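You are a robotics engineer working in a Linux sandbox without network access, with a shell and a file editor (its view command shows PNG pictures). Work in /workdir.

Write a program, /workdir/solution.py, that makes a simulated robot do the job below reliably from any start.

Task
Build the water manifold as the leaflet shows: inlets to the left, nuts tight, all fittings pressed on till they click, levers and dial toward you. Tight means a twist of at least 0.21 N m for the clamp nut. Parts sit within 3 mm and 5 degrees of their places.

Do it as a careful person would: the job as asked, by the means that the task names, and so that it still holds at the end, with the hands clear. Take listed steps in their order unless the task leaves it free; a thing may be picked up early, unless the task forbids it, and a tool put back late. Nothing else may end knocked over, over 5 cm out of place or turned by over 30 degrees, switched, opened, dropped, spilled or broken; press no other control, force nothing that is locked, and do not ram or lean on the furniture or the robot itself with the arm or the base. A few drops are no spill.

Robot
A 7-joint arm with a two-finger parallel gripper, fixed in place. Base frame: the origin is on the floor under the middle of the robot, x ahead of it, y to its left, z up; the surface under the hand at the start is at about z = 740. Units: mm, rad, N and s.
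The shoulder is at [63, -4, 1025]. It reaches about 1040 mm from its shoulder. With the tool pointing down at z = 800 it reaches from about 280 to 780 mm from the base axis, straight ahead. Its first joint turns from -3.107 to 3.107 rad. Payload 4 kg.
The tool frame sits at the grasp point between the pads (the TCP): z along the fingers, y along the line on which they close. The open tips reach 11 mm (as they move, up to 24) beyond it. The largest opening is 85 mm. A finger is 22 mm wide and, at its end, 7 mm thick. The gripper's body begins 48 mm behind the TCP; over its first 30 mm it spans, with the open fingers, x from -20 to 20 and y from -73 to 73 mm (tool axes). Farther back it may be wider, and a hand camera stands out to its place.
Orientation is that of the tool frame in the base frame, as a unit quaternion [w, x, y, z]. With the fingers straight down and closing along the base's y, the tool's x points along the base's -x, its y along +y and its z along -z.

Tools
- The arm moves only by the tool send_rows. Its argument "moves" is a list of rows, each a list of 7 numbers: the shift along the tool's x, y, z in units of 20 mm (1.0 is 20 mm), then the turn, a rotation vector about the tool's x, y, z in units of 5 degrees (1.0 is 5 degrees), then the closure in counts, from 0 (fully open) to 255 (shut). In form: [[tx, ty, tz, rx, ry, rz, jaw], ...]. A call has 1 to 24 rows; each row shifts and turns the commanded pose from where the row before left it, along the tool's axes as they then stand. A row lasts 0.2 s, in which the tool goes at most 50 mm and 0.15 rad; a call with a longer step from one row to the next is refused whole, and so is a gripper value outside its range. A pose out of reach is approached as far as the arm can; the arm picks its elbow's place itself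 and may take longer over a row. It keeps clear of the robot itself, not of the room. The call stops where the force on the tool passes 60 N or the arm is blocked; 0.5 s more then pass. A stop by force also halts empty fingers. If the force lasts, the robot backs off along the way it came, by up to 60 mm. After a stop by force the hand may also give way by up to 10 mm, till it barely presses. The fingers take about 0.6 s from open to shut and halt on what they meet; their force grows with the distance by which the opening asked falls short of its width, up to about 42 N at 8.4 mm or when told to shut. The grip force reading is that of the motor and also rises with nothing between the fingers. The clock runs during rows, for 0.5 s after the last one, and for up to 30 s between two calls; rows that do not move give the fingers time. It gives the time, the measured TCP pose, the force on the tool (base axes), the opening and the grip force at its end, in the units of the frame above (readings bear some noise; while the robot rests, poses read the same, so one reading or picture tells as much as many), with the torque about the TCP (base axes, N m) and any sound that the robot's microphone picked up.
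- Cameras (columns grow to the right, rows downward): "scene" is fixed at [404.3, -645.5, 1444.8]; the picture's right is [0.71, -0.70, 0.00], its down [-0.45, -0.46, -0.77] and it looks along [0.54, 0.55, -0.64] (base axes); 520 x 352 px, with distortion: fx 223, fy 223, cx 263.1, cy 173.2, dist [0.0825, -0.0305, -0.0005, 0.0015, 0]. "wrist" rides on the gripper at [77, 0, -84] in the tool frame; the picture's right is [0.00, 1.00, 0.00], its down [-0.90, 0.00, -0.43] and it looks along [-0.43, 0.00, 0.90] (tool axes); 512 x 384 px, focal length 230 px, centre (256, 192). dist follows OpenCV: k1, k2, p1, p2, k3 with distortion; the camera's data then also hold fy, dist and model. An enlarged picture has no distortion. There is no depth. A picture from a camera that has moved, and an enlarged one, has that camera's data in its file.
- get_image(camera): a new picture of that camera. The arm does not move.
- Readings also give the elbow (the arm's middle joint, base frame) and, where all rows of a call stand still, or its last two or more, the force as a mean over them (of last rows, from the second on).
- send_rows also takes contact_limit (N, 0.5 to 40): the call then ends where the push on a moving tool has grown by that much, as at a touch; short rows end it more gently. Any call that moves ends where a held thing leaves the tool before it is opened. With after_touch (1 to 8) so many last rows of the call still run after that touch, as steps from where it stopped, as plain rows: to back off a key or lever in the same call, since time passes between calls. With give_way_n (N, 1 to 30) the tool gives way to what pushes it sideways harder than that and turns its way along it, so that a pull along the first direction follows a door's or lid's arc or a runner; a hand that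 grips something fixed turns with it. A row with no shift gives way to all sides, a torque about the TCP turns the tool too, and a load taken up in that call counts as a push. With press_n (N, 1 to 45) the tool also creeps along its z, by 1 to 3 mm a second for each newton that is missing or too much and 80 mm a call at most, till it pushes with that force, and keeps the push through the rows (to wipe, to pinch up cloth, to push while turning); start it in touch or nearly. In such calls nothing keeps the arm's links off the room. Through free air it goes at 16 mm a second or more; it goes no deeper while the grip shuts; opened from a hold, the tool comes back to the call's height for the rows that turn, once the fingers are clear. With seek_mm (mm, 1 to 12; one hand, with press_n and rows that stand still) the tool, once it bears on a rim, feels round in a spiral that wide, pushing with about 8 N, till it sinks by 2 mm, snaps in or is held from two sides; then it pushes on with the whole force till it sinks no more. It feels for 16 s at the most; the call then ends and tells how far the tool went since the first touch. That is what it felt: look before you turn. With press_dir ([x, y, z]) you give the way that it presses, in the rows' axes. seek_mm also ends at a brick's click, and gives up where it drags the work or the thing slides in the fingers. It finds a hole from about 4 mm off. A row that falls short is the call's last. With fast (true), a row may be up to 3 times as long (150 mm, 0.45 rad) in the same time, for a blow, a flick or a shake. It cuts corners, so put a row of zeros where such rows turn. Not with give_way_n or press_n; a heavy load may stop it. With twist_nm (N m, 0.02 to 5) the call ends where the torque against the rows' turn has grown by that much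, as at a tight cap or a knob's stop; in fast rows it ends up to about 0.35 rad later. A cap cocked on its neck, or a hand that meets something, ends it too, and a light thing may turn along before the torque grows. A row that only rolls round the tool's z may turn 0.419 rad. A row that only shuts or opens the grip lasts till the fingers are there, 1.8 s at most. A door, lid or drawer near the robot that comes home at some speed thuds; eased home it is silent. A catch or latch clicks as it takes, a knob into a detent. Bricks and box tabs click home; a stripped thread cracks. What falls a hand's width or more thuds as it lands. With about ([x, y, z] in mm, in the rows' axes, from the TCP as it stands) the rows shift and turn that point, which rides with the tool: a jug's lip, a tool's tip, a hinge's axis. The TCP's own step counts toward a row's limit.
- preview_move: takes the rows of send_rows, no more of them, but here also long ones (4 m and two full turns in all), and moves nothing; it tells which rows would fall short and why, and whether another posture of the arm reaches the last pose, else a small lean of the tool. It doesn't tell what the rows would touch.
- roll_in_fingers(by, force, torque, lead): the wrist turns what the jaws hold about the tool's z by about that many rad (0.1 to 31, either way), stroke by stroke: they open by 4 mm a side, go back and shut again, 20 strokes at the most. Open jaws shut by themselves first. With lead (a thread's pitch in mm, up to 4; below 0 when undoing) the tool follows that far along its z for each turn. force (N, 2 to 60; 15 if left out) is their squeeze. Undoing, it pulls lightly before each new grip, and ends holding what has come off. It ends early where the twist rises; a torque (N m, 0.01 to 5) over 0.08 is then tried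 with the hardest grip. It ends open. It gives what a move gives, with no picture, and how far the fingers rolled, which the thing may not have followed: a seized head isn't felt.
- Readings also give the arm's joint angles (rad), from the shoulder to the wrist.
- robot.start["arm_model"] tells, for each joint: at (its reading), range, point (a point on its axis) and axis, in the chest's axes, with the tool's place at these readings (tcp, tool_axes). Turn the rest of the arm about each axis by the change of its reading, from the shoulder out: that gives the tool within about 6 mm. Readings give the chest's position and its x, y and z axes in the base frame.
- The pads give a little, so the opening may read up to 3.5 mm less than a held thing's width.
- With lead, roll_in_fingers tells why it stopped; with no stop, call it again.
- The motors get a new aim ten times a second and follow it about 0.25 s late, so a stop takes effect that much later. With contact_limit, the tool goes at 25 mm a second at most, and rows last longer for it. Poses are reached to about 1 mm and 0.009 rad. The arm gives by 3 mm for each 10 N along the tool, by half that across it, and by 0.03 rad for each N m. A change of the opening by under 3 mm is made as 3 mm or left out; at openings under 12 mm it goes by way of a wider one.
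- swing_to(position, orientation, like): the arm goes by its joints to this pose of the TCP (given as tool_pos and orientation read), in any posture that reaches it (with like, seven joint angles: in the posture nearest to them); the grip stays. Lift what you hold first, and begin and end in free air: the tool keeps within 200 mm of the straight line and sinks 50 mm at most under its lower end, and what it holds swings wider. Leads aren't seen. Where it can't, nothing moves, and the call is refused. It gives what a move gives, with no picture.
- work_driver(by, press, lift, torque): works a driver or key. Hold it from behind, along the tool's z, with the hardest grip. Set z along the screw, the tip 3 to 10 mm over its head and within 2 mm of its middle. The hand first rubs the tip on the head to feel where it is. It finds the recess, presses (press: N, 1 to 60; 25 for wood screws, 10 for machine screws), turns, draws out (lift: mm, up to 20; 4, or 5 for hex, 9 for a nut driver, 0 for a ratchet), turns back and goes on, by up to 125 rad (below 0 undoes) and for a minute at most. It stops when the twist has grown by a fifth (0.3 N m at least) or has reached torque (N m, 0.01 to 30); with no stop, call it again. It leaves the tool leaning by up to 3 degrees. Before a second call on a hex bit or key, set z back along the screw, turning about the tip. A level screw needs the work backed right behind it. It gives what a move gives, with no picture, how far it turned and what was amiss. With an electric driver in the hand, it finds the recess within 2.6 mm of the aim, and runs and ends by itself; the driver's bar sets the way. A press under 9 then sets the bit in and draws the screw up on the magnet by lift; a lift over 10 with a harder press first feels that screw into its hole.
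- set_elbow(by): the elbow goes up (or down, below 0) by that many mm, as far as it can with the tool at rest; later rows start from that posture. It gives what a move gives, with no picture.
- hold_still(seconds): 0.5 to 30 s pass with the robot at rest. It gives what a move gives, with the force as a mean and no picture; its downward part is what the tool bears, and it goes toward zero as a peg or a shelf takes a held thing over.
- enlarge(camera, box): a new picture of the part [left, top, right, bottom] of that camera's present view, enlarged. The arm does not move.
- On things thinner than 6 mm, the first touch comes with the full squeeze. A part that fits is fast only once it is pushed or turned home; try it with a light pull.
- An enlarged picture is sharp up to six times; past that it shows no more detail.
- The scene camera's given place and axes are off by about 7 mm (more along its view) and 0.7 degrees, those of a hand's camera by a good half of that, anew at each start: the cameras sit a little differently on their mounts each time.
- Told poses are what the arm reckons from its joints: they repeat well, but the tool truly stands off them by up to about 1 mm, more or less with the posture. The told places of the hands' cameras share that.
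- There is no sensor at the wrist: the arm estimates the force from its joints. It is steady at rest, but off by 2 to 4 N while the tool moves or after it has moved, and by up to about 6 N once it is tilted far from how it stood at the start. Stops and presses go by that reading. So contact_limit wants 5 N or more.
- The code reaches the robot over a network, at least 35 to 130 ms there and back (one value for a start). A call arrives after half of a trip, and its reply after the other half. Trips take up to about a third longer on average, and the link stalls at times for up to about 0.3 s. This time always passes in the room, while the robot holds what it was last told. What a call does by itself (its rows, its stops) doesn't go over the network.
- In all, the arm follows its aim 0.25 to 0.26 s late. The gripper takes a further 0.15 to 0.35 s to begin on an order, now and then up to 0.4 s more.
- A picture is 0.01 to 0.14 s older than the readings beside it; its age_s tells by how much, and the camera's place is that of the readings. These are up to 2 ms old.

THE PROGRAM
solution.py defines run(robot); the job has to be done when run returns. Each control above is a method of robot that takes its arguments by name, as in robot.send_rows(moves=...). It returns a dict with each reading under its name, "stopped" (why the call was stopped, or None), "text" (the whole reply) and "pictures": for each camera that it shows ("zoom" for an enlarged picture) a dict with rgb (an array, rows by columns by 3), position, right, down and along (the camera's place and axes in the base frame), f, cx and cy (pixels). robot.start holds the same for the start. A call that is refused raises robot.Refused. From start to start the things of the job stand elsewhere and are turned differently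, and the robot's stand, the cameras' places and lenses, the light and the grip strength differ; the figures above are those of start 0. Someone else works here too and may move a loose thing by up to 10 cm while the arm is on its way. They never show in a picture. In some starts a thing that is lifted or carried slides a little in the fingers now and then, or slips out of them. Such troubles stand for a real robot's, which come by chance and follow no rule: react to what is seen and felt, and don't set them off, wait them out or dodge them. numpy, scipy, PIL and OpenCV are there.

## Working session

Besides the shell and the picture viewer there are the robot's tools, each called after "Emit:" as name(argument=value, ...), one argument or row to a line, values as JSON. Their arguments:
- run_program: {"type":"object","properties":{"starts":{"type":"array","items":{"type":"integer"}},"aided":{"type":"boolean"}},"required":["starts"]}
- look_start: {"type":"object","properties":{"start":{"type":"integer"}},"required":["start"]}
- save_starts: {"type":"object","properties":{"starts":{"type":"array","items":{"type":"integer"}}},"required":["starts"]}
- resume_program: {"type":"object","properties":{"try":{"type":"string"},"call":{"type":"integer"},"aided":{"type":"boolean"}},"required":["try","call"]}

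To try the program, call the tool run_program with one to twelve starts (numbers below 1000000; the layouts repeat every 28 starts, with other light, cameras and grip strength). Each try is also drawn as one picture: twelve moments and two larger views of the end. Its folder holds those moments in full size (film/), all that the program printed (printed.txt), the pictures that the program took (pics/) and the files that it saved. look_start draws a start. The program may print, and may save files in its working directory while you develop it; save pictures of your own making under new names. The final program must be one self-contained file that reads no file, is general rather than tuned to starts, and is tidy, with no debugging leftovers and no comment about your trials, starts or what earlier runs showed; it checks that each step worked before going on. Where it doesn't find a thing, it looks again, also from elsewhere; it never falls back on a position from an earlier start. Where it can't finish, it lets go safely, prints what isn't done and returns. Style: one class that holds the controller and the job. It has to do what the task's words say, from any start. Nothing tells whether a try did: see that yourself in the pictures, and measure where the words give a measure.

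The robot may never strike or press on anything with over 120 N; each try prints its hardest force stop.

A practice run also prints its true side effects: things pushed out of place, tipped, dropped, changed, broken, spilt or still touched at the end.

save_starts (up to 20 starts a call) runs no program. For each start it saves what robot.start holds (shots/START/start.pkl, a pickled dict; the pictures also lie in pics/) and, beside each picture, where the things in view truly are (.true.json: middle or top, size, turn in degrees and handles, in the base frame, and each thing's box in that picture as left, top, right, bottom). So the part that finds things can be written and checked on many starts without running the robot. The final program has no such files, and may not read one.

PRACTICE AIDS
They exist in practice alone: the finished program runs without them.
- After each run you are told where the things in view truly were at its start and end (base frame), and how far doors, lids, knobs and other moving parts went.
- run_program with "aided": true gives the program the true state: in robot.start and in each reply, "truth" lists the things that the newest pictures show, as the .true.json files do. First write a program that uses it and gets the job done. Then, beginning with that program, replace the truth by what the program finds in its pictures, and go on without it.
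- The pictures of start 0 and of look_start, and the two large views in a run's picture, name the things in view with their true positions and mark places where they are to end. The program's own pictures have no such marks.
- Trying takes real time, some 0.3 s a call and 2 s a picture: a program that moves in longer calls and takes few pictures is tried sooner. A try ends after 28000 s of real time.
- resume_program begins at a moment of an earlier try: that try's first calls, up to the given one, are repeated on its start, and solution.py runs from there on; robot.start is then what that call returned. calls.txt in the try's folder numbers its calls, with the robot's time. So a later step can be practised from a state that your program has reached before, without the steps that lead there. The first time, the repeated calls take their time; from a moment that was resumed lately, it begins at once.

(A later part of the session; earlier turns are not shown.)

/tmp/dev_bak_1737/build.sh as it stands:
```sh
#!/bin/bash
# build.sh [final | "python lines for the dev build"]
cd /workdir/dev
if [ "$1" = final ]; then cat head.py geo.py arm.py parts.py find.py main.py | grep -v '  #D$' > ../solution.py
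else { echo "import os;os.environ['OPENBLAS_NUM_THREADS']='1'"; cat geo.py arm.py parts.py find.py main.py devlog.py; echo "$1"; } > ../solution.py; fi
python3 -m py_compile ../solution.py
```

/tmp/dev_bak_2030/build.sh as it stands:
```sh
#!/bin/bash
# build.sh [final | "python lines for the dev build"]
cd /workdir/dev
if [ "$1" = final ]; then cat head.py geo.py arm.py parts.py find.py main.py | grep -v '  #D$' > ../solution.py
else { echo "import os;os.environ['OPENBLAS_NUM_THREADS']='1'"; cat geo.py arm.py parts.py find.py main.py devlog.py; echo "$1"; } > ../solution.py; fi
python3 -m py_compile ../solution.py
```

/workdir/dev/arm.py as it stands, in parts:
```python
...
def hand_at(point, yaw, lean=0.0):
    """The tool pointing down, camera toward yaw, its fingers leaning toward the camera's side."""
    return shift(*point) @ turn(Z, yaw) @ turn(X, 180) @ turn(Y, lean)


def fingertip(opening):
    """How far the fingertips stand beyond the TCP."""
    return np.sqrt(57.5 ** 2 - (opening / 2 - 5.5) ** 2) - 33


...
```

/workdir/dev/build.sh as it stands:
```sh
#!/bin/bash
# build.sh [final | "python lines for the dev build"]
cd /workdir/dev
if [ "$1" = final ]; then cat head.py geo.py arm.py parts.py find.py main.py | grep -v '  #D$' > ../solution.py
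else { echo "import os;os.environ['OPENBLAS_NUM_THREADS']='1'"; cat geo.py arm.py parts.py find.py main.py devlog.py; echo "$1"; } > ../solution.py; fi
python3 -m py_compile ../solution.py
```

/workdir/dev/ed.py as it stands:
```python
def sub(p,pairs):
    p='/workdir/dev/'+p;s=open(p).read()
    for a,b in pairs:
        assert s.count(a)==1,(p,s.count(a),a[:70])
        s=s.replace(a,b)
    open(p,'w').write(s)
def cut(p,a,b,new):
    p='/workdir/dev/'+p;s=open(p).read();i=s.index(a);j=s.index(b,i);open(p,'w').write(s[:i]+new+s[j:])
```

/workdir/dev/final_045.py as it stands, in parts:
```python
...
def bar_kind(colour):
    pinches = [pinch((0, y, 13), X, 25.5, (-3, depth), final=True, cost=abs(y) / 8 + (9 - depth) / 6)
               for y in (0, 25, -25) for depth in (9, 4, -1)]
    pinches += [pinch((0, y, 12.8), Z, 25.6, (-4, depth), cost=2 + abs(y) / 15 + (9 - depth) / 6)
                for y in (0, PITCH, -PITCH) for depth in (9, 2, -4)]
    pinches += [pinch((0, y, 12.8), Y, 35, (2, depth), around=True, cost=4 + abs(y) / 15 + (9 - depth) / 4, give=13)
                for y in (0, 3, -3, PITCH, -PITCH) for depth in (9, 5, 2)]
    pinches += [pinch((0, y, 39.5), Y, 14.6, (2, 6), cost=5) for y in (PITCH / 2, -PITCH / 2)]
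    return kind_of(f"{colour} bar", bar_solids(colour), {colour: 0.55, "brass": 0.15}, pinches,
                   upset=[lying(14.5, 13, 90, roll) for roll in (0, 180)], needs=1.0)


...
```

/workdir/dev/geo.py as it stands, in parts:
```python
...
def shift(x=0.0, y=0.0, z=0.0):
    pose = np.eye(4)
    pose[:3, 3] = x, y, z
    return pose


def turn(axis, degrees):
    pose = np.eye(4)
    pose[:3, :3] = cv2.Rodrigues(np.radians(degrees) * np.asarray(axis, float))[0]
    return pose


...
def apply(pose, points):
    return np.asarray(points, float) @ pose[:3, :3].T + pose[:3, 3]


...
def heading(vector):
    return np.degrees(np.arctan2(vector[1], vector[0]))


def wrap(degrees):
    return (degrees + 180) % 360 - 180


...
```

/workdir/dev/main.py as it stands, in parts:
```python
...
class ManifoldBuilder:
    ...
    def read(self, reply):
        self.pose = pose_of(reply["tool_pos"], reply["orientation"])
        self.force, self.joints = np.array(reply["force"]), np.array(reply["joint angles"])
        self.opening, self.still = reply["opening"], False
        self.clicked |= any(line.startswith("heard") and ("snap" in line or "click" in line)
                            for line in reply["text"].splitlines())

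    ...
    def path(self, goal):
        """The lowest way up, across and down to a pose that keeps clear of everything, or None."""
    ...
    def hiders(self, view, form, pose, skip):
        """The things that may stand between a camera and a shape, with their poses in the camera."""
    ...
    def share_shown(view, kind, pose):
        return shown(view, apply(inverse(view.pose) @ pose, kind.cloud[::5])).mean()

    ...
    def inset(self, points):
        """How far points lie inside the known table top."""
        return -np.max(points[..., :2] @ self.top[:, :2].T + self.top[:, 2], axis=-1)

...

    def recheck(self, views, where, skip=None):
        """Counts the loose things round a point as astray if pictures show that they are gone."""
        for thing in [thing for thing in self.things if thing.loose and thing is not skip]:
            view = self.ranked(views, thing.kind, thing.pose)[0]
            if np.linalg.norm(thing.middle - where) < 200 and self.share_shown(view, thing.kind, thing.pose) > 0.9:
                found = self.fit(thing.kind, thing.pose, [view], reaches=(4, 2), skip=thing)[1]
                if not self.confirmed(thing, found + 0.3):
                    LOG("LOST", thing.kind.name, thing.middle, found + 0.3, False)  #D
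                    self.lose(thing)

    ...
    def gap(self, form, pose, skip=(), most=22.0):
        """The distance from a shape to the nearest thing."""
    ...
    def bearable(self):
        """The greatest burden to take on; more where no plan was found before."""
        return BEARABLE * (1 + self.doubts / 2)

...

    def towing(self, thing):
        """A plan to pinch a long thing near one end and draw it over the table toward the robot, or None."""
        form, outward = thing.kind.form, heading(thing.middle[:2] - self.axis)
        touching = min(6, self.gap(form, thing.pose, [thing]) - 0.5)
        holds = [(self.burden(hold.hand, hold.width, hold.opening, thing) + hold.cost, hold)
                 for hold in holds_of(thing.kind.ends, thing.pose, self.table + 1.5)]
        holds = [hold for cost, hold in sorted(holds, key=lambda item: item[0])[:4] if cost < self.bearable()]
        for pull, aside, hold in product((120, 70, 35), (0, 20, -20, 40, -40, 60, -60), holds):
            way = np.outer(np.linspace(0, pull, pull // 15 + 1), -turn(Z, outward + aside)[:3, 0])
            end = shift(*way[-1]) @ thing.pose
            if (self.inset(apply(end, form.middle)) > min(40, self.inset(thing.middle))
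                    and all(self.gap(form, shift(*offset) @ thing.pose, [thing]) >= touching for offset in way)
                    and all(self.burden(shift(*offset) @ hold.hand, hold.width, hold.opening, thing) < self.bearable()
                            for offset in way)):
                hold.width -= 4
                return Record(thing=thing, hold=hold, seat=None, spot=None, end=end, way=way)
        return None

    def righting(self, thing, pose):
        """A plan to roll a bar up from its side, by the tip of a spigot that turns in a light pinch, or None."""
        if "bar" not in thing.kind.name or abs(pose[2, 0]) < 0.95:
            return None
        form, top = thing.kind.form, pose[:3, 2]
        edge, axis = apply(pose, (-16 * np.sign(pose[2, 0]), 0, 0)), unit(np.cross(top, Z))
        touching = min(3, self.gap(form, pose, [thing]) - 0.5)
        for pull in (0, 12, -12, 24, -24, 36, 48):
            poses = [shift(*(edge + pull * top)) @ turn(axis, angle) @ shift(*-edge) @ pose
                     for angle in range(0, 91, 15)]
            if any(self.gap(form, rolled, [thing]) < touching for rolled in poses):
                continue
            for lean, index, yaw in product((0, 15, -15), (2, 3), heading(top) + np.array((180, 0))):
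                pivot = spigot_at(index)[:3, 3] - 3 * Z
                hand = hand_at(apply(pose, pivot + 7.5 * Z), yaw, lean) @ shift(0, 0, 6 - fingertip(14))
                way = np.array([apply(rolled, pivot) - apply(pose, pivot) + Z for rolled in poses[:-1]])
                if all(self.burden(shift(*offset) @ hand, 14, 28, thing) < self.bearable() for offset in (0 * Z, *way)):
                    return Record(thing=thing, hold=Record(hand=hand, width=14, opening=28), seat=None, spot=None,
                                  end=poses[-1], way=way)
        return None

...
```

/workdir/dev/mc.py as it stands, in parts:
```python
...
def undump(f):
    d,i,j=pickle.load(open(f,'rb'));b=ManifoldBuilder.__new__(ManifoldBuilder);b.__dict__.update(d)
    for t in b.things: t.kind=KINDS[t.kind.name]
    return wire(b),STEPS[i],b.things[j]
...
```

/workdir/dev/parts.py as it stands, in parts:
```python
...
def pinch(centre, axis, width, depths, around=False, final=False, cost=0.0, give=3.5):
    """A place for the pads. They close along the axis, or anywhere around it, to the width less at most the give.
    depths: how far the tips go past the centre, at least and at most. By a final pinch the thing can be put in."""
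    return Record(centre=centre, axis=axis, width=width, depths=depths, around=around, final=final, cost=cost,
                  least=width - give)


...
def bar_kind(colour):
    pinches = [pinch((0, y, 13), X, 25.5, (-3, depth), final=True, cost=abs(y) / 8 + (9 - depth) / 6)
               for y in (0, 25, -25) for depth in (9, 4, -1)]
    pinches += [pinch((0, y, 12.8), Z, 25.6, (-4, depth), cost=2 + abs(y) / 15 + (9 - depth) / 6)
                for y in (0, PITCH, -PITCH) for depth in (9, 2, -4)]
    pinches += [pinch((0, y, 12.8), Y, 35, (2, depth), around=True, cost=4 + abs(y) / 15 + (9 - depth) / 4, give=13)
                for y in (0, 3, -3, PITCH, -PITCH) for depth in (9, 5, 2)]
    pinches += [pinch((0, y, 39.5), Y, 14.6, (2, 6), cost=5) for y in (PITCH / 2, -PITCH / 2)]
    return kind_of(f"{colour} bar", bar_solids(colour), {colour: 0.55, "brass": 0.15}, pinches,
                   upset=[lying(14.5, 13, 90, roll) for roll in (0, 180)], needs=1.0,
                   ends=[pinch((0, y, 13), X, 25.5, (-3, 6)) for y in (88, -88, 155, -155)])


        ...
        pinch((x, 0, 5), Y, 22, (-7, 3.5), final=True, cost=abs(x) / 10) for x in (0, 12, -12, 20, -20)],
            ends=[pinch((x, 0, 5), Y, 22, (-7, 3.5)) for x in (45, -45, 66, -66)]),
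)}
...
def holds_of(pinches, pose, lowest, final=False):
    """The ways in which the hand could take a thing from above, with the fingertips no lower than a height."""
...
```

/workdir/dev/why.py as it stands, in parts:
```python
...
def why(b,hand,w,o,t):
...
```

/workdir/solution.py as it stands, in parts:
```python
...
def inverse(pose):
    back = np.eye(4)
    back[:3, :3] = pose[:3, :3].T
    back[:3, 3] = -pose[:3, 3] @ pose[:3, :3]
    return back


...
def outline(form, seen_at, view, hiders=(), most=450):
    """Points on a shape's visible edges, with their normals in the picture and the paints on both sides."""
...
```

```bash
cd /workdir; python3 - <<'E'
import sys;sys.path.insert(0,'dev')
from ed import *
sub('parts.py',[
(''', needs=1.0,
                   ends=[pinch((0, y, 13), X, 25.5, (-3, 6)) for y in (88, -88, 155, -155)])''',''', needs=1.0)'''),
("for x in (45, -45, 66, -66)]","for x in (45, -45, 62, -62)]")])
s=open('dev/main.py').read()
a=s.index('    def towing(');e=s.index('    def righting(')
s=s[:a]+'''    def towing(self, thing):
        """A plan to pinch a thing near one end, which may turn it, and draw it toward the robot, or None."""
        form, outward, holds = thing.kind.form, heading(thing.middle[:2] - self.axis), []
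        touching = min(6, self.gap(form, thing.pose, [thing]) - 0.5)
        for grip, skew in product(thing.kind.ends, (0, 15, -15, 30, -30, 45, -45)):
            centre = apply(thing.pose, grip.centre)
            turned = shift(*centre) @ turn(Z, skew) @ shift(*-centre) @ thing.pose
            for hold in holds_of([grip], turned, self.table + 1.5):
                hold.width, hold.opening = hold.width - 4, hold.opening + round(0.7 * abs(skew))
                burden = self.burden(hold.hand, hold.width, hold.opening, thing)
                if burden < self.bearable() and self.gap(form, turned, [thing]) >= touching:
                    holds.append((burden + hold.cost + abs(skew) / 10, hold, turned))
        holds.sort(key=lambda item: item[0])
        for pull, aside, (_, hold, turned) in product((120, 70, 35), (0, 20, -20, 40, -40, 60, -60), holds[:6]):
            way = np.outer(np.linspace(0, pull, pull // 20 + 1), -turn(Z, outward + aside)[:3, 0])
            steps = [shift(*offset) for offset in way]
            if (self.inset(apply(steps[-1] @ turned, form.middle)) > min(40, self.inset(thing.middle))
                    and all(self.gap(form, step @ turned, [thing]) >= touching for step in steps)
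                    and all(self.burden(step @ hold.hand, hold.width, hold.opening, thing) < self.bearable()
                            for step in steps)):
                return Record(thing=thing, hold=hold, seat=None, spot=None, end=steps[-1] @ turned, way=way)
        return None

'''+s[e:]
open('dev/main.py','w').write(s)
E
dev/build.sh; timeout 400 python3 dev/mc.py again /tmp/mc/{real102,105_1_3_4,68_1_3_?,103_1_3_1,70_1_3_3,55_1_3_4,57_1_3_0}.pkl | cut -c1-120
cat > /tmp/q4.py <<'E'
import sys;F=sys.argv[1:];sys.argv=['x','none'];exec(open('/workdir/dev/mc.py').read())
for f in F:
    b,st,t=undump('/tmp/mc/%s.pkl'%f);outward=heading(t.middle[:2]-b.axis);along=heading(t.pose[:3,0]);R=[]
    opening=40 if t.kind.long else 14
    for yaw in ([y for y in along+np.array((90,-90)) if abs(wrap(y-outward))<90] if t.kind.long else [outward]):
        back=turn(Z,yaw)[:3,0]
        for lean in (25,35,45,52,58):
            slant=back+np.tan(np.radians(lean))*Z;foot=np.r_[t.middle[:2],t.low[2]+2.5];edge=foot+back*(np.max((t.cloud-foot)@slant)+6)
            hand=hand_at(edge,yaw,lean)@shift(11,0,-fingertip(opening));R.append((lean,why(b,hand,opening,opening,t),round(b.burden(hand,opening,opening,t),1)))
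    print(f,round(wrap(yaw-outward)),R)
E
timeout 100 python3 /tmp/q4.py 103_1_3_1 70_1_3_3 57_1_3_0 62_1_9_0 93_1_15_3 99_1_9_4 | sed 's/np.float64//g'
```

```text
real102 strap [361. 789.] 867 Tm 2s 
105_1_3_4 strap [945. 122.] 952 Tfm 1s 
68_1_3_0 strap [ 830. -456.] 947 Tfm 1s 
68_1_3_1 strap [ 844. -430.] 947 Tfm 1s 
68_1_3_2 strap [ 798. -508.] 945 Tfm 1s 
68_1_3_3 strap [ 851. -461.] 967 Tfm 1s 
103_1_3_1 strap [694. 577.] 902 Tfm 1s 
70_1_3_3 strap [ 711. -617.] 941 Tfm 1s 
55_1_3_4 strap [721. 271.] 770 Tfm 4s 
57_1_3_0 strap [855. 412.] 949 Tfm 1s 
103_1_3_1 25 [(25, 'ik', inf), (35, 'ok2', (2.4)), (45, 'ok2', (2.2)), (52, 'ok3', (2.9)), (58, 'ok6', (5.8))]
70_1_3_3 -31 [(25, 'ik', inf), (35, 'ik', inf), (45, 'ik', inf), (52, 'gap:leaflet', inf), (58, 'gap:leaflet', inf)]
57_1_3_0 -10 [(25, 'ik', inf), (35, 'ik', inf), (45, 'ok3', (2.9)), (52, 'ok6', (5.5)), (58, 'ikhover', inf)]
62_1_9_0 0 [(25, 'ik', inf), (35, 'ik', inf), (45, 'ik', inf), (52, 'ik', inf), (58, 'ik', inf)]
93_1_15_3 0 [(25, 'ik', inf), (35, 'ik', inf), (45, 'ik', inf), (52, 'ikhover', (9.5)), (58, 'ikhover', inf)]
99_1_9_4 0 [(25, 'ik', inf), (35, 'ik', inf), (45, 'ik', inf), (52, 'ok48', (47.7)), (58, 'ikhover', inf)]
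```

```bash
cd /workdir; dev/build.sh "DEV.stop_at=4
_pf=ManifoldBuilder.plans_for
def pf(s,parts,step):
    if step is STEPS[3] and not getattr(DEV,'towed',0) and abs(s.named('board')[0].pose[1,3]-326)>12:
        p=s.towing(parts[0])
        if p: yield p
    yield from _pf(s,parts,step)
ManifoldBuilder.plans_for=pf
_sh=ManifoldBuilder.shove
def sh(s,plan):
    DEV.towed=1;_sh(s,plan);LOG('towed',plan.hold.opening,plan.way[-1],plan.thing.middle,heading(plan.thing.pose[:3,0]))
ManifoldBuilder.shove=sh"
```

```text
(no output)
```

Emit:
run_program(
  starts=[102,96,90],
)

```text
start 102: the program ran to its end; ended at 255 s after 173 calls; force stops 0; side effects: none; picture: runs/046_start102/film.png
truly, at the start (base frame, mm): red manifold bar middle [519.0, 430.0, 762.0], turned -43.0 degrees; blue manifold bar middle [470.0, 404.0, 762.0], turned -45.0 degrees; clamp strap middle [312.0, 771.0, 745.0], turned 99.0 degrees; clamp strap middle [708.0, 12.0, 745.0], turned 138.0 degrees; red push-fit valve middle [192.0, 499.0, 751.0], turned 107.0 degrees; red push-fit valve middle [35.0, 607.0, 751.0], turned -163.0 degrees; white stop cap middle [89.0, 537.0, 753.0], turned 178.0 degrees; red push-fit valve middle [154.0, 706.0, 751.0], turned -28.0 degrees; red push-fit valve middle [267.0, 311.0, 751.0], turned -151.0 degrees; white stop cap middle [257.0, 675.0, 753.0], turned -85.0 degrees; blue push-fit valve middle [385.0, 156.0, 751.0], turned -89.0 degrees; blue push-fit valve middle [591.0, 86.0, 751.0], turned -171.0 degrees; blue push-fit valve middle [628.0, 200.0, 751.0], turned 128.0 degrees; pressure gauge middle [835.0, 269.0, 751.0], turned 127.0 degrees; blue push-fit valve middle [342.0, 245.0, 752.0], turned 38.0 degrees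; blue push-fit valve middle [567.0, -10.0, 751.0], turned 133.0 degrees
truly, at the end (base frame, mm): red manifold bar middle [415.0, 364.0, 786.0], turned -45.0 degrees; blue manifold bar middle [358.0, 307.0, 786.0], turned -45.0 degrees; clamp strap middle [503.0, 219.0, 795.0], turned 45.0 degrees; clamp strap middle [291.0, 431.0, 795.0], turned -135.0 degrees; red push-fit valve middle [192.0, 499.0, 751.0], turned 107.0 degrees; red push-fit valve middle [35.0, 607.0, 751.0], turned -163.0 degrees; white stop cap middle [89.0, 537.0, 753.0], turned 178.0 degrees; red push-fit valve middle [154.0, 706.0, 751.0], turned -28.0 degrees; red push-fit valve middle [267.0, 311.0, 751.0], turned -151.0 degrees; white stop cap middle [257.0, 675.0, 753.0], turned -85.0 degrees; blue push-fit valve middle [385.0, 156.0, 751.0], turned -89.0 degrees; blue push-fit valve middle [591.0, 86.0, 751.0], turned -171.0 degrees; blue push-fit valve middle [628.0, 200.0, 751.0], turned 128.0 degrees; pressure gauge middle [835.0, 269.0, 751.0], turned 127.0 degrees; blue push-fit valve middle [342.0, 245.0, 752.0], turned 38.0 degrees; blue push-fit valve middle [567.0, -10.0, 751.0], turned 133.0 degrees
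Not finished: dev stop. Still to be put in: nut, nut, red valve, red valve, red valve, red valve, cap, cap, blue valve, blue valve, blue valve, blue valve, blue valve, gauge
troubles 1 calls 173 t 255 cpu 23 wall 185

start 96: the program ran to its end; ended at 267 s after 184 calls; force stops 0; side effects: none; picture: runs/046_start96/film.png
truly, at the start (base frame, mm): red manifold bar middle [629.0, -41.0, 762.0], turned -92.0 degrees; blue manifold bar middle [566.0, -71.0, 762.0], turned -90.0 degrees; clamp strap middle [658.0, 250.0, 745.0], turned -57.0 degrees; clamp strap middle [760.0, -426.0, 745.0], turned -69.0 degrees; red push-fit valve middle [506.0, 392.0, 751.0], turned -132.0 degrees; red push-fit valve middle [508.0, 162.0, 751.0], turned -76.0 degrees; white stop cap middle [433.0, 252.0, 753.0], turned 162.0 degrees; red push-fit valve middle [375.0, 316.0, 751.0], turned 4.0 degrees; red push-fit valve middle [324.0, 114.0, 751.0], turned 175.0 degrees; white stop cap middle [441.0, 175.0, 753.0], turned 145.0 degrees; blue push-fit valve middle [639.0, -366.0, 751.0], turned -20.0 degrees; blue push-fit valve middle [324.0, -313.0, 751.0], turned -96.0 degrees; blue push-fit valve middle [536.0, -597.0, 751.0], turned -30.0 degrees; pressure gauge middle [345.0, -519.0, 751.0], turned 58.0 degrees; blue push-fit valve middle [383.0, -415.0, 751.0], turned 51.0 degrees; blue push-fit valve middle [522.0, -375.0, 751.0], turned -122.0 degrees
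truly, at the end (base frame, mm): red manifold bar middle [500.0, -87.0, 786.0], turned -90.0 degrees; blue manifold bar middle [420.0, -86.0, 786.0], turned -90.0 degrees; clamp strap middle [461.0, 50.0, 795.0], turned -180.0 degrees; clamp strap middle [460.0, -250.0, 795.0], turned 0.0 degrees; red push-fit valve middle [506.0, 392.0, 751.0], turned -132.0 degrees; red push-fit valve middle [508.0, 162.0, 751.0], turned -76.0 degrees; white stop cap middle [433.0, 252.0, 753.0], turned 162.0 degrees; red push-fit valve middle [375.0, 316.0, 751.0], turned 4.0 degrees; red push-fit valve middle [324.0, 114.0, 751.0], turned 175.0 degrees; white stop cap middle [441.0, 175.0, 753.0], turned 145.0 degrees; blue push-fit valve middle [632.0, -363.0, 751.0], turned -36.0 degrees; blue push-fit valve middle [324.0, -313.0, 751.0], turned -96.0 degrees; blue push-fit valve middle [536.0, -597.0, 751.0], turned -30.0 degrees; pressure gauge middle [345.0, -519.0, 751.0], turned 58.0 degrees; blue push-fit valve middle [383.0, -415.0, 751.0], turned 51.0 degrees; blue push-fit valve middle [522.0, -375.0, 751.0], turned -122.0 degrees
Not finished: dev stop. Still to be put in: nut, nut, red valve, red valve, red valve, red valve, cap, cap, blue valve, blue valve, blue valve, blue valve, blue valve, gauge
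troubles 1 calls 184 t 266 cpu 26 wall 194

start 90: the program ran to its end; ended at 285 s after 181 calls; force stops 0; side effects: none; picture: runs/046_start90/film.png
truly, at the start (base frame, mm): red manifold bar middle [475.0, 550.0, 762.0], turned -45.0 degrees; blue manifold bar middle [435.0, 510.0, 762.0], turned -45.0 degrees; clamp strap middle [126.0, 809.0, 745.0], turned 156.0 degrees; clamp strap middle [746.0, 198.0, 745.0], turned -61.0 degrees; red push-fit valve middle [178.0, 602.0, 751.0], turned 93.0 degrees; red push-fit valve middle [221.0, 849.0, 751.0], turned -132.0 degrees; white stop cap middle [428.0, 694.0, 753.0], turned -75.0 degrees; red push-fit valve middle [127.0, 647.0, 751.0], turned -61.0 degrees; red push-fit valve middle [241.0, 409.0, 751.0], turned -5.0 degrees; white stop cap middle [45.0, 656.0, 753.0], turned -10.0 degrees; blue push-fit valve middle [567.0, 110.0, 751.0], turned 91.0 degrees; blue push-fit valve middle [729.0, 367.0, 751.0], turned 131.0 degrees; blue push-fit valve middle [574.0, 254.0, 751.0], turned 112.0 degrees; pressure gauge middle [401.0, 200.0, 751.0], turned -155.0 degrees; blue push-fit valve middle [476.0, 128.0, 751.0], turned -96.0 degrees; blue push-fit valve middle [496.0, 646.0, 751.0], turned 65.0 degrees
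truly, at the end (base frame, mm): red manifold bar middle [379.0, 470.0, 786.0], turned -45.0 degrees; blue manifold bar middle [322.0, 413.0, 786.0], turned -45.0 degrees; clamp strap middle [467.0, 326.0, 795.0], turned 45.0 degrees; clamp strap middle [255.0, 538.0, 795.0], turned -135.0 degrees; red push-fit valve middle [178.0, 602.0, 751.0], turned 93.0 degrees; red push-fit valve middle [221.0, 849.0, 751.0], turned -132.0 degrees; white stop cap middle [428.0, 694.0, 753.0], turned -75.0 degrees; red push-fit valve middle [127.0, 647.0, 751.0], turned -61.0 degrees; red push-fit valve middle [241.0, 409.0, 751.0], turned -5.0 degrees; white stop cap middle [45.0, 656.0, 753.0], turned -10.0 degrees; blue push-fit valve middle [567.0, 110.0, 751.0], turned 91.0 degrees; blue push-fit valve middle [729.0, 367.0, 751.0], turned 131.0 degrees; blue push-fit valve middle [574.0, 254.0, 751.0], turned 112.0 degrees; pressure gauge middle [401.0, 200.0, 751.0], turned -155.0 degrees; blue push-fit valve middle [476.0, 128.0, 751.0], turned -96.0 degrees; blue push-fit valve middle [496.0, 646.0, 751.0], turned 65.0 degrees
Not finished: dev stop. Still to be put in: nut, nut, red valve, red valve, red valve, red valve, cap, cap, blue valve, blue valve, blue valve, blue valve, blue valve, gauge
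troubles 1 calls 181 t 285 cpu 25 wall 213
```

```bash
cd /workdir; for s in 102 96 90; do echo == $s; sed -n '/== step 3/,/== step 4/p' runs/046_start$s/log.txt | grep -v "grasp\|aim" | cut -d' ' -f1,4- | cut -c1-120; done
```

```text
== 102
#117 == step 3 strap cpu 22.58
#117 plan strap [308.6 769.8 743.8] (to [180.0 600.0 738.8] up) yaw 99 lean 25 w 37 q [-0.2 0.1 1.0 -0.4]
#122 plan strap [310.0 771.5 743.8] (to [180.0 600.0 738.8] up) yaw 99 lean 25 w 37 q [-0.5 0.2 0.9 0.5]
#129 pick strap 21.90 [0.2 -0.4 -0.8 -0.3 -0.0 -0.1]
#139 down [0.3 0.0 -0.2] [0.3 -0.1 0.3] [0.2 -0.1 1.3]
#142 plan strap [180.0 600.0 743.8] mount yaw 150 lean 0 w 37 q [-0.1 -0.3 1.0 1.7]
#146 plan strap [180.3 599.6 743.8] mount yaw 149 lean 0 w 37 q [0.1 -0.1 1.2 1.3]
#152 pick strap 21.90 [-0.3 0.2 -0.2 -0.4 -0.1 0.3]
#164 enter strap (0 0) 25.05 25.20 [0.7 -0.0] [1.1 -1.1 3.3]
#170 inspect strap [-0.1 -0.3 -0.5 0.0 -0.0 -0.0] 1.00
#170 == step 4 nut cpu 23.82
== 96
#129 == step 3 strap cpu 22.18
#129 plan strap [756.5 -427.3 744.8] rake yaw -54 lean 35 w 47 q [0.1 -0.0 0.9 -0.1]
#134 plan strap [760.1 -425.8 744.8] rake yaw -39 lean 35 w 58 q [0.5 -0.2 0.6 -0.4]
#138 plan strap [760.1 -425.8 744.8] rake yaw -39 lean 35 w 58 q [0.2 -0.1 0.4 -0.1]
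#153 towed 58 [-118.6 -18.1 -0.0] [621.5 -460.8 744.8] 140.27
#153 plan strap [621.5 -460.8 744.8] mount yaw -39 lean 0 w 37 q [0.1 -0.1 0.2 0.1]
#157 LOST strap [621.5 -460.8 744.8] 0.15 True
#157 LOST blue valve [635.8 -366.6 750.1] 0.65 False
#157 find blue valve ((1.30 89) (0.77 89) (0.43 89) (0.41 0) (0.37 0))
#157 find strap ((1.61 0) (1.15 0) (0.91 0) (0.63 0))
#157 plan strap [624.0 -460.4 744.8] mount yaw -62 lean 0 w 37 q [0.1 -0.1 1.5 0.0]
#160 plan strap [623.6 -460.8 744.8] mount yaw -62 lean 0 w 37 q [0.2 -0.2 1.5 -0.4]
#165 pick strap 22.00 [-0.3 -0.0 -0.2 -0.0 0.2 0.3]
#177 enter strap (0 0) 25.00 25.20 [-0.3 0.5] [-0.2 1.0 2.2]
#182 inspect strap [0.3 -0.9 0.4 -0.0 0.1 0.2] 0.99
#182 == step 4 nut cpu 26.89
== 90
#127 == step 3 strap cpu 23.38
#127 plan strap [123.7 810.1 744.2] rake yaw 141 lean 35 w 47 q [0.3 -0.2 1.2 -0.3]
#132 plan strap [123.5 810.9 744.2] rake yaw 140 lean 35 w 47 q [-0.3 -0.3 1.2 1.4]
#149 towed 47 [32.1 -115.6 -0.0] [164.1 708.2 744.2] 140.97
#149 plan strap [164.1 708.2 744.2] mount yaw 140 lean 0 w 37 q [-0.4 -0.3 1.0 1.6]
#153 plan strap [163.3 708.9 744.2] mount yaw 140 lean 0 w 37 q [-0.0 0.0 1.5 1.0]
#161 pick strap 22.10 [0.0 0.1 0.1 -0.1 0.0 0.3]
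#173 enter strap (0 0) 24.93 25.20 [0.2 0.4] [-1.2 -2.0 4.6]
#180 inspect strap [0.1 0.3 -0.3 -0.0 -0.1 -0.1] 1.00
#180 == step 4 nut cpu 25.82
```

```bash
cd /workdir; grep -A4 "LOST" runs/045_start109/log.txt | cut -c1-130; ls runs/045_start109/fits | grep "^0674\|^0744" | head -8; f=$(ls runs/045_start109/fits/0674*bluevalve_00* | head -1); cp $f /tmp/o.jpg; grep -B8 -A3 "put_down" runs/045_start105/log.txt | cut -c1-150
```

```text
#674 1350s p126 LOST blue valve [531.2 173.9 750.4] 0.30 False
#674 1350s p126 find blue valve ((0.48 89) (0.41 89) (0.35 89) (0.34 79) (0.33 80) (0.14 90) (0.13 89))
#680 1359s p129 find blue valve ((1.28 89) (1.14 90) (0.98 89) (0.61 89) (0.54 0) (0.52 0) (0.49 0))
#680 1359s p129 plan blue valve [433.8 90.5 750.3] (to [614.0 80.0 739.7] up) yaw -51 lean 35 w 28 q [0.3 -0.0 1.0 -0.0]
#684 1369s p131 plan blue valve [432.7 90.7 750.1] (to [614.0 80.0 739.7] up) yaw -51 lean 35 w 28 q [0.5 -0.6 1.5 -0.3]
--
#744 1454s p141 LOST blue valve [530.9 173.4 750.3] 0.30 False
#744 1454s p141 find blue valve ((0.48 89) (0.40 89) (0.35 89) (0.35 101) (0.32 79) (0.21 89) (0.15 89))
#750 1463s p144 find blue valve ((1.25 89) (1.12 89) (0.98 89) (0.67 89) (0.57 0) (0.57 97) (0.53 0))
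#750 1463s p144 plan blue valve [370.0 172.4 750.2] (to [626.0 360.0 739.7] up) yaw 125 lean 25 w 20 q [0.0 0.0 1.0 -0.1]
#754 1473s p146 plan blue valve [370.2 172.0 750.1] (to [626.0 360.0 739.7] up) yaw 125 lean 25 w 20 q [-0.3 0.6 1.0 0.6]
0674_274_bluevalve_92.jpg
0674_275_bluevalve_00.jpg
0674_276_bluevalve_56.jpg
0674_277_bluevalve_23.jpg
0674_278_bluevalve_31.jpg
0674_279_bluevalve_25.jpg
0674_280_bluevalve_24.jpg
0674_281_bluevalve_27.jpg
#895 1630s p158   > send_rows None (heard: snap) [2.0 -4.4 17.3]
#895 1630s p158 press 26 4 -2.01 [1.1 -3.1 17.7] True
#902 1636s p160 inspect blue valve [-0.1 -0.0 -1.1 0.1 -0.0 0.9] 0.90
#902 1636s p160 == step 14 blue valve cpu 51.66
#902 1636s p160 plan blue valve [652.4 164.2 750.9] (to [565.2 77.0 740.5] up) yaw 243 lean 35 w 28 q [-0.1 0.1 1.1 -0.2]
#907 1646s p162 plan blue valve [653.9 164.6 751.0] (to [565.2 77.0 740.5] up) yaw 243 lean 35 w 28 q [0.3 -1.1 0.9 -1.0]
#911 1653s p162 pick blue valve 13.70 [0.0 -0.5 -0.3 -0.1 -0.2 -0.3]
#918 1666s p164 grasp blue valve [0.2 -0.9 -2.9 -1.3 -0.4 -0.7] 0.90
#918 1666s p164 TROUBLE InterruptedError() ((persist 1937) (advance 1919) (put_down 1695))
#922 1671s p166 grasp blue valve [0.5 0.0 -0.2 -0.1 -0.0 0.1] 0.90
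#926 1676s p166 down [0.2 0.0 -0.1] [-0.1 -0.2 2.0] [-0.2 0.9 3.2]
#930 1681s p166 plan blue valve [560.0 80.0 769.5] mount yaw 0 lean 0 w 28 q [-0.5 -0.3 1.7 2.2]
```

View /tmp/o.jpg

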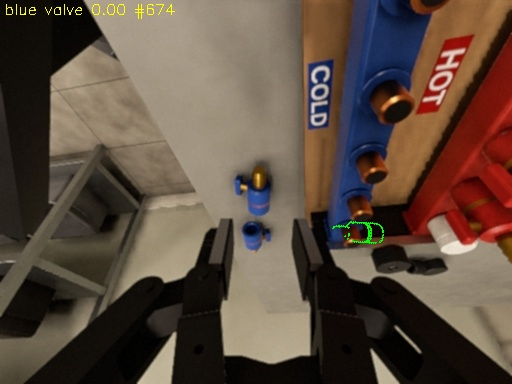

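```bash
cd /workdir; python3 - <<'E'
import sys;sys.path.insert(0,'dev')
from ed import *
sub('main.py',[
('''            if np.linalg.norm(thing.middle - where) < 200 and self.share_shown(view, thing.kind, thing.pose) > 0.9:
''','''            if np.linalg.norm(thing.middle - where) < 200 and self.in_sight(view, thing):
'''),
('''    def recheck(self, views, where, skip=None):
''','''    def in_sight(self, view, thing):
        """Tells whether a picture should show a thing, with most of it clear of the others."""
        form, seen_at = thing.kind.form, inverse(view.pose) @ thing.pose
        if self.share_shown(view, thing.kind, thing.pose) <= 0.9:
            return False
        clear = outline(form, seen_at, view, self.hiders(view, form, thing.pose, thing))
        return len(clear.points) > 0.5 * len(outline(form, seen_at, view).points)

    def recheck(self, views, where, skip=None):
''')])
E
dev/build.sh; timeout 300 python3 /tmp/c6.py /tmp/o.png 041_start64:124 2>&1 | cut -c1-200; dev/build.sh final; awk 'length>120{print FILENAME":"FNR": "length}' solution.py; cp solution.py dev/final_047.py; dev/build.sh
```

```text
041_start64 124 6 1s [('strap', [(1.2, 0), (1.14, 6), (1.1, 0)])]
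     strap [  6.2 131.   53.8] [-0. -0.  1.] plan w 22 mount
```

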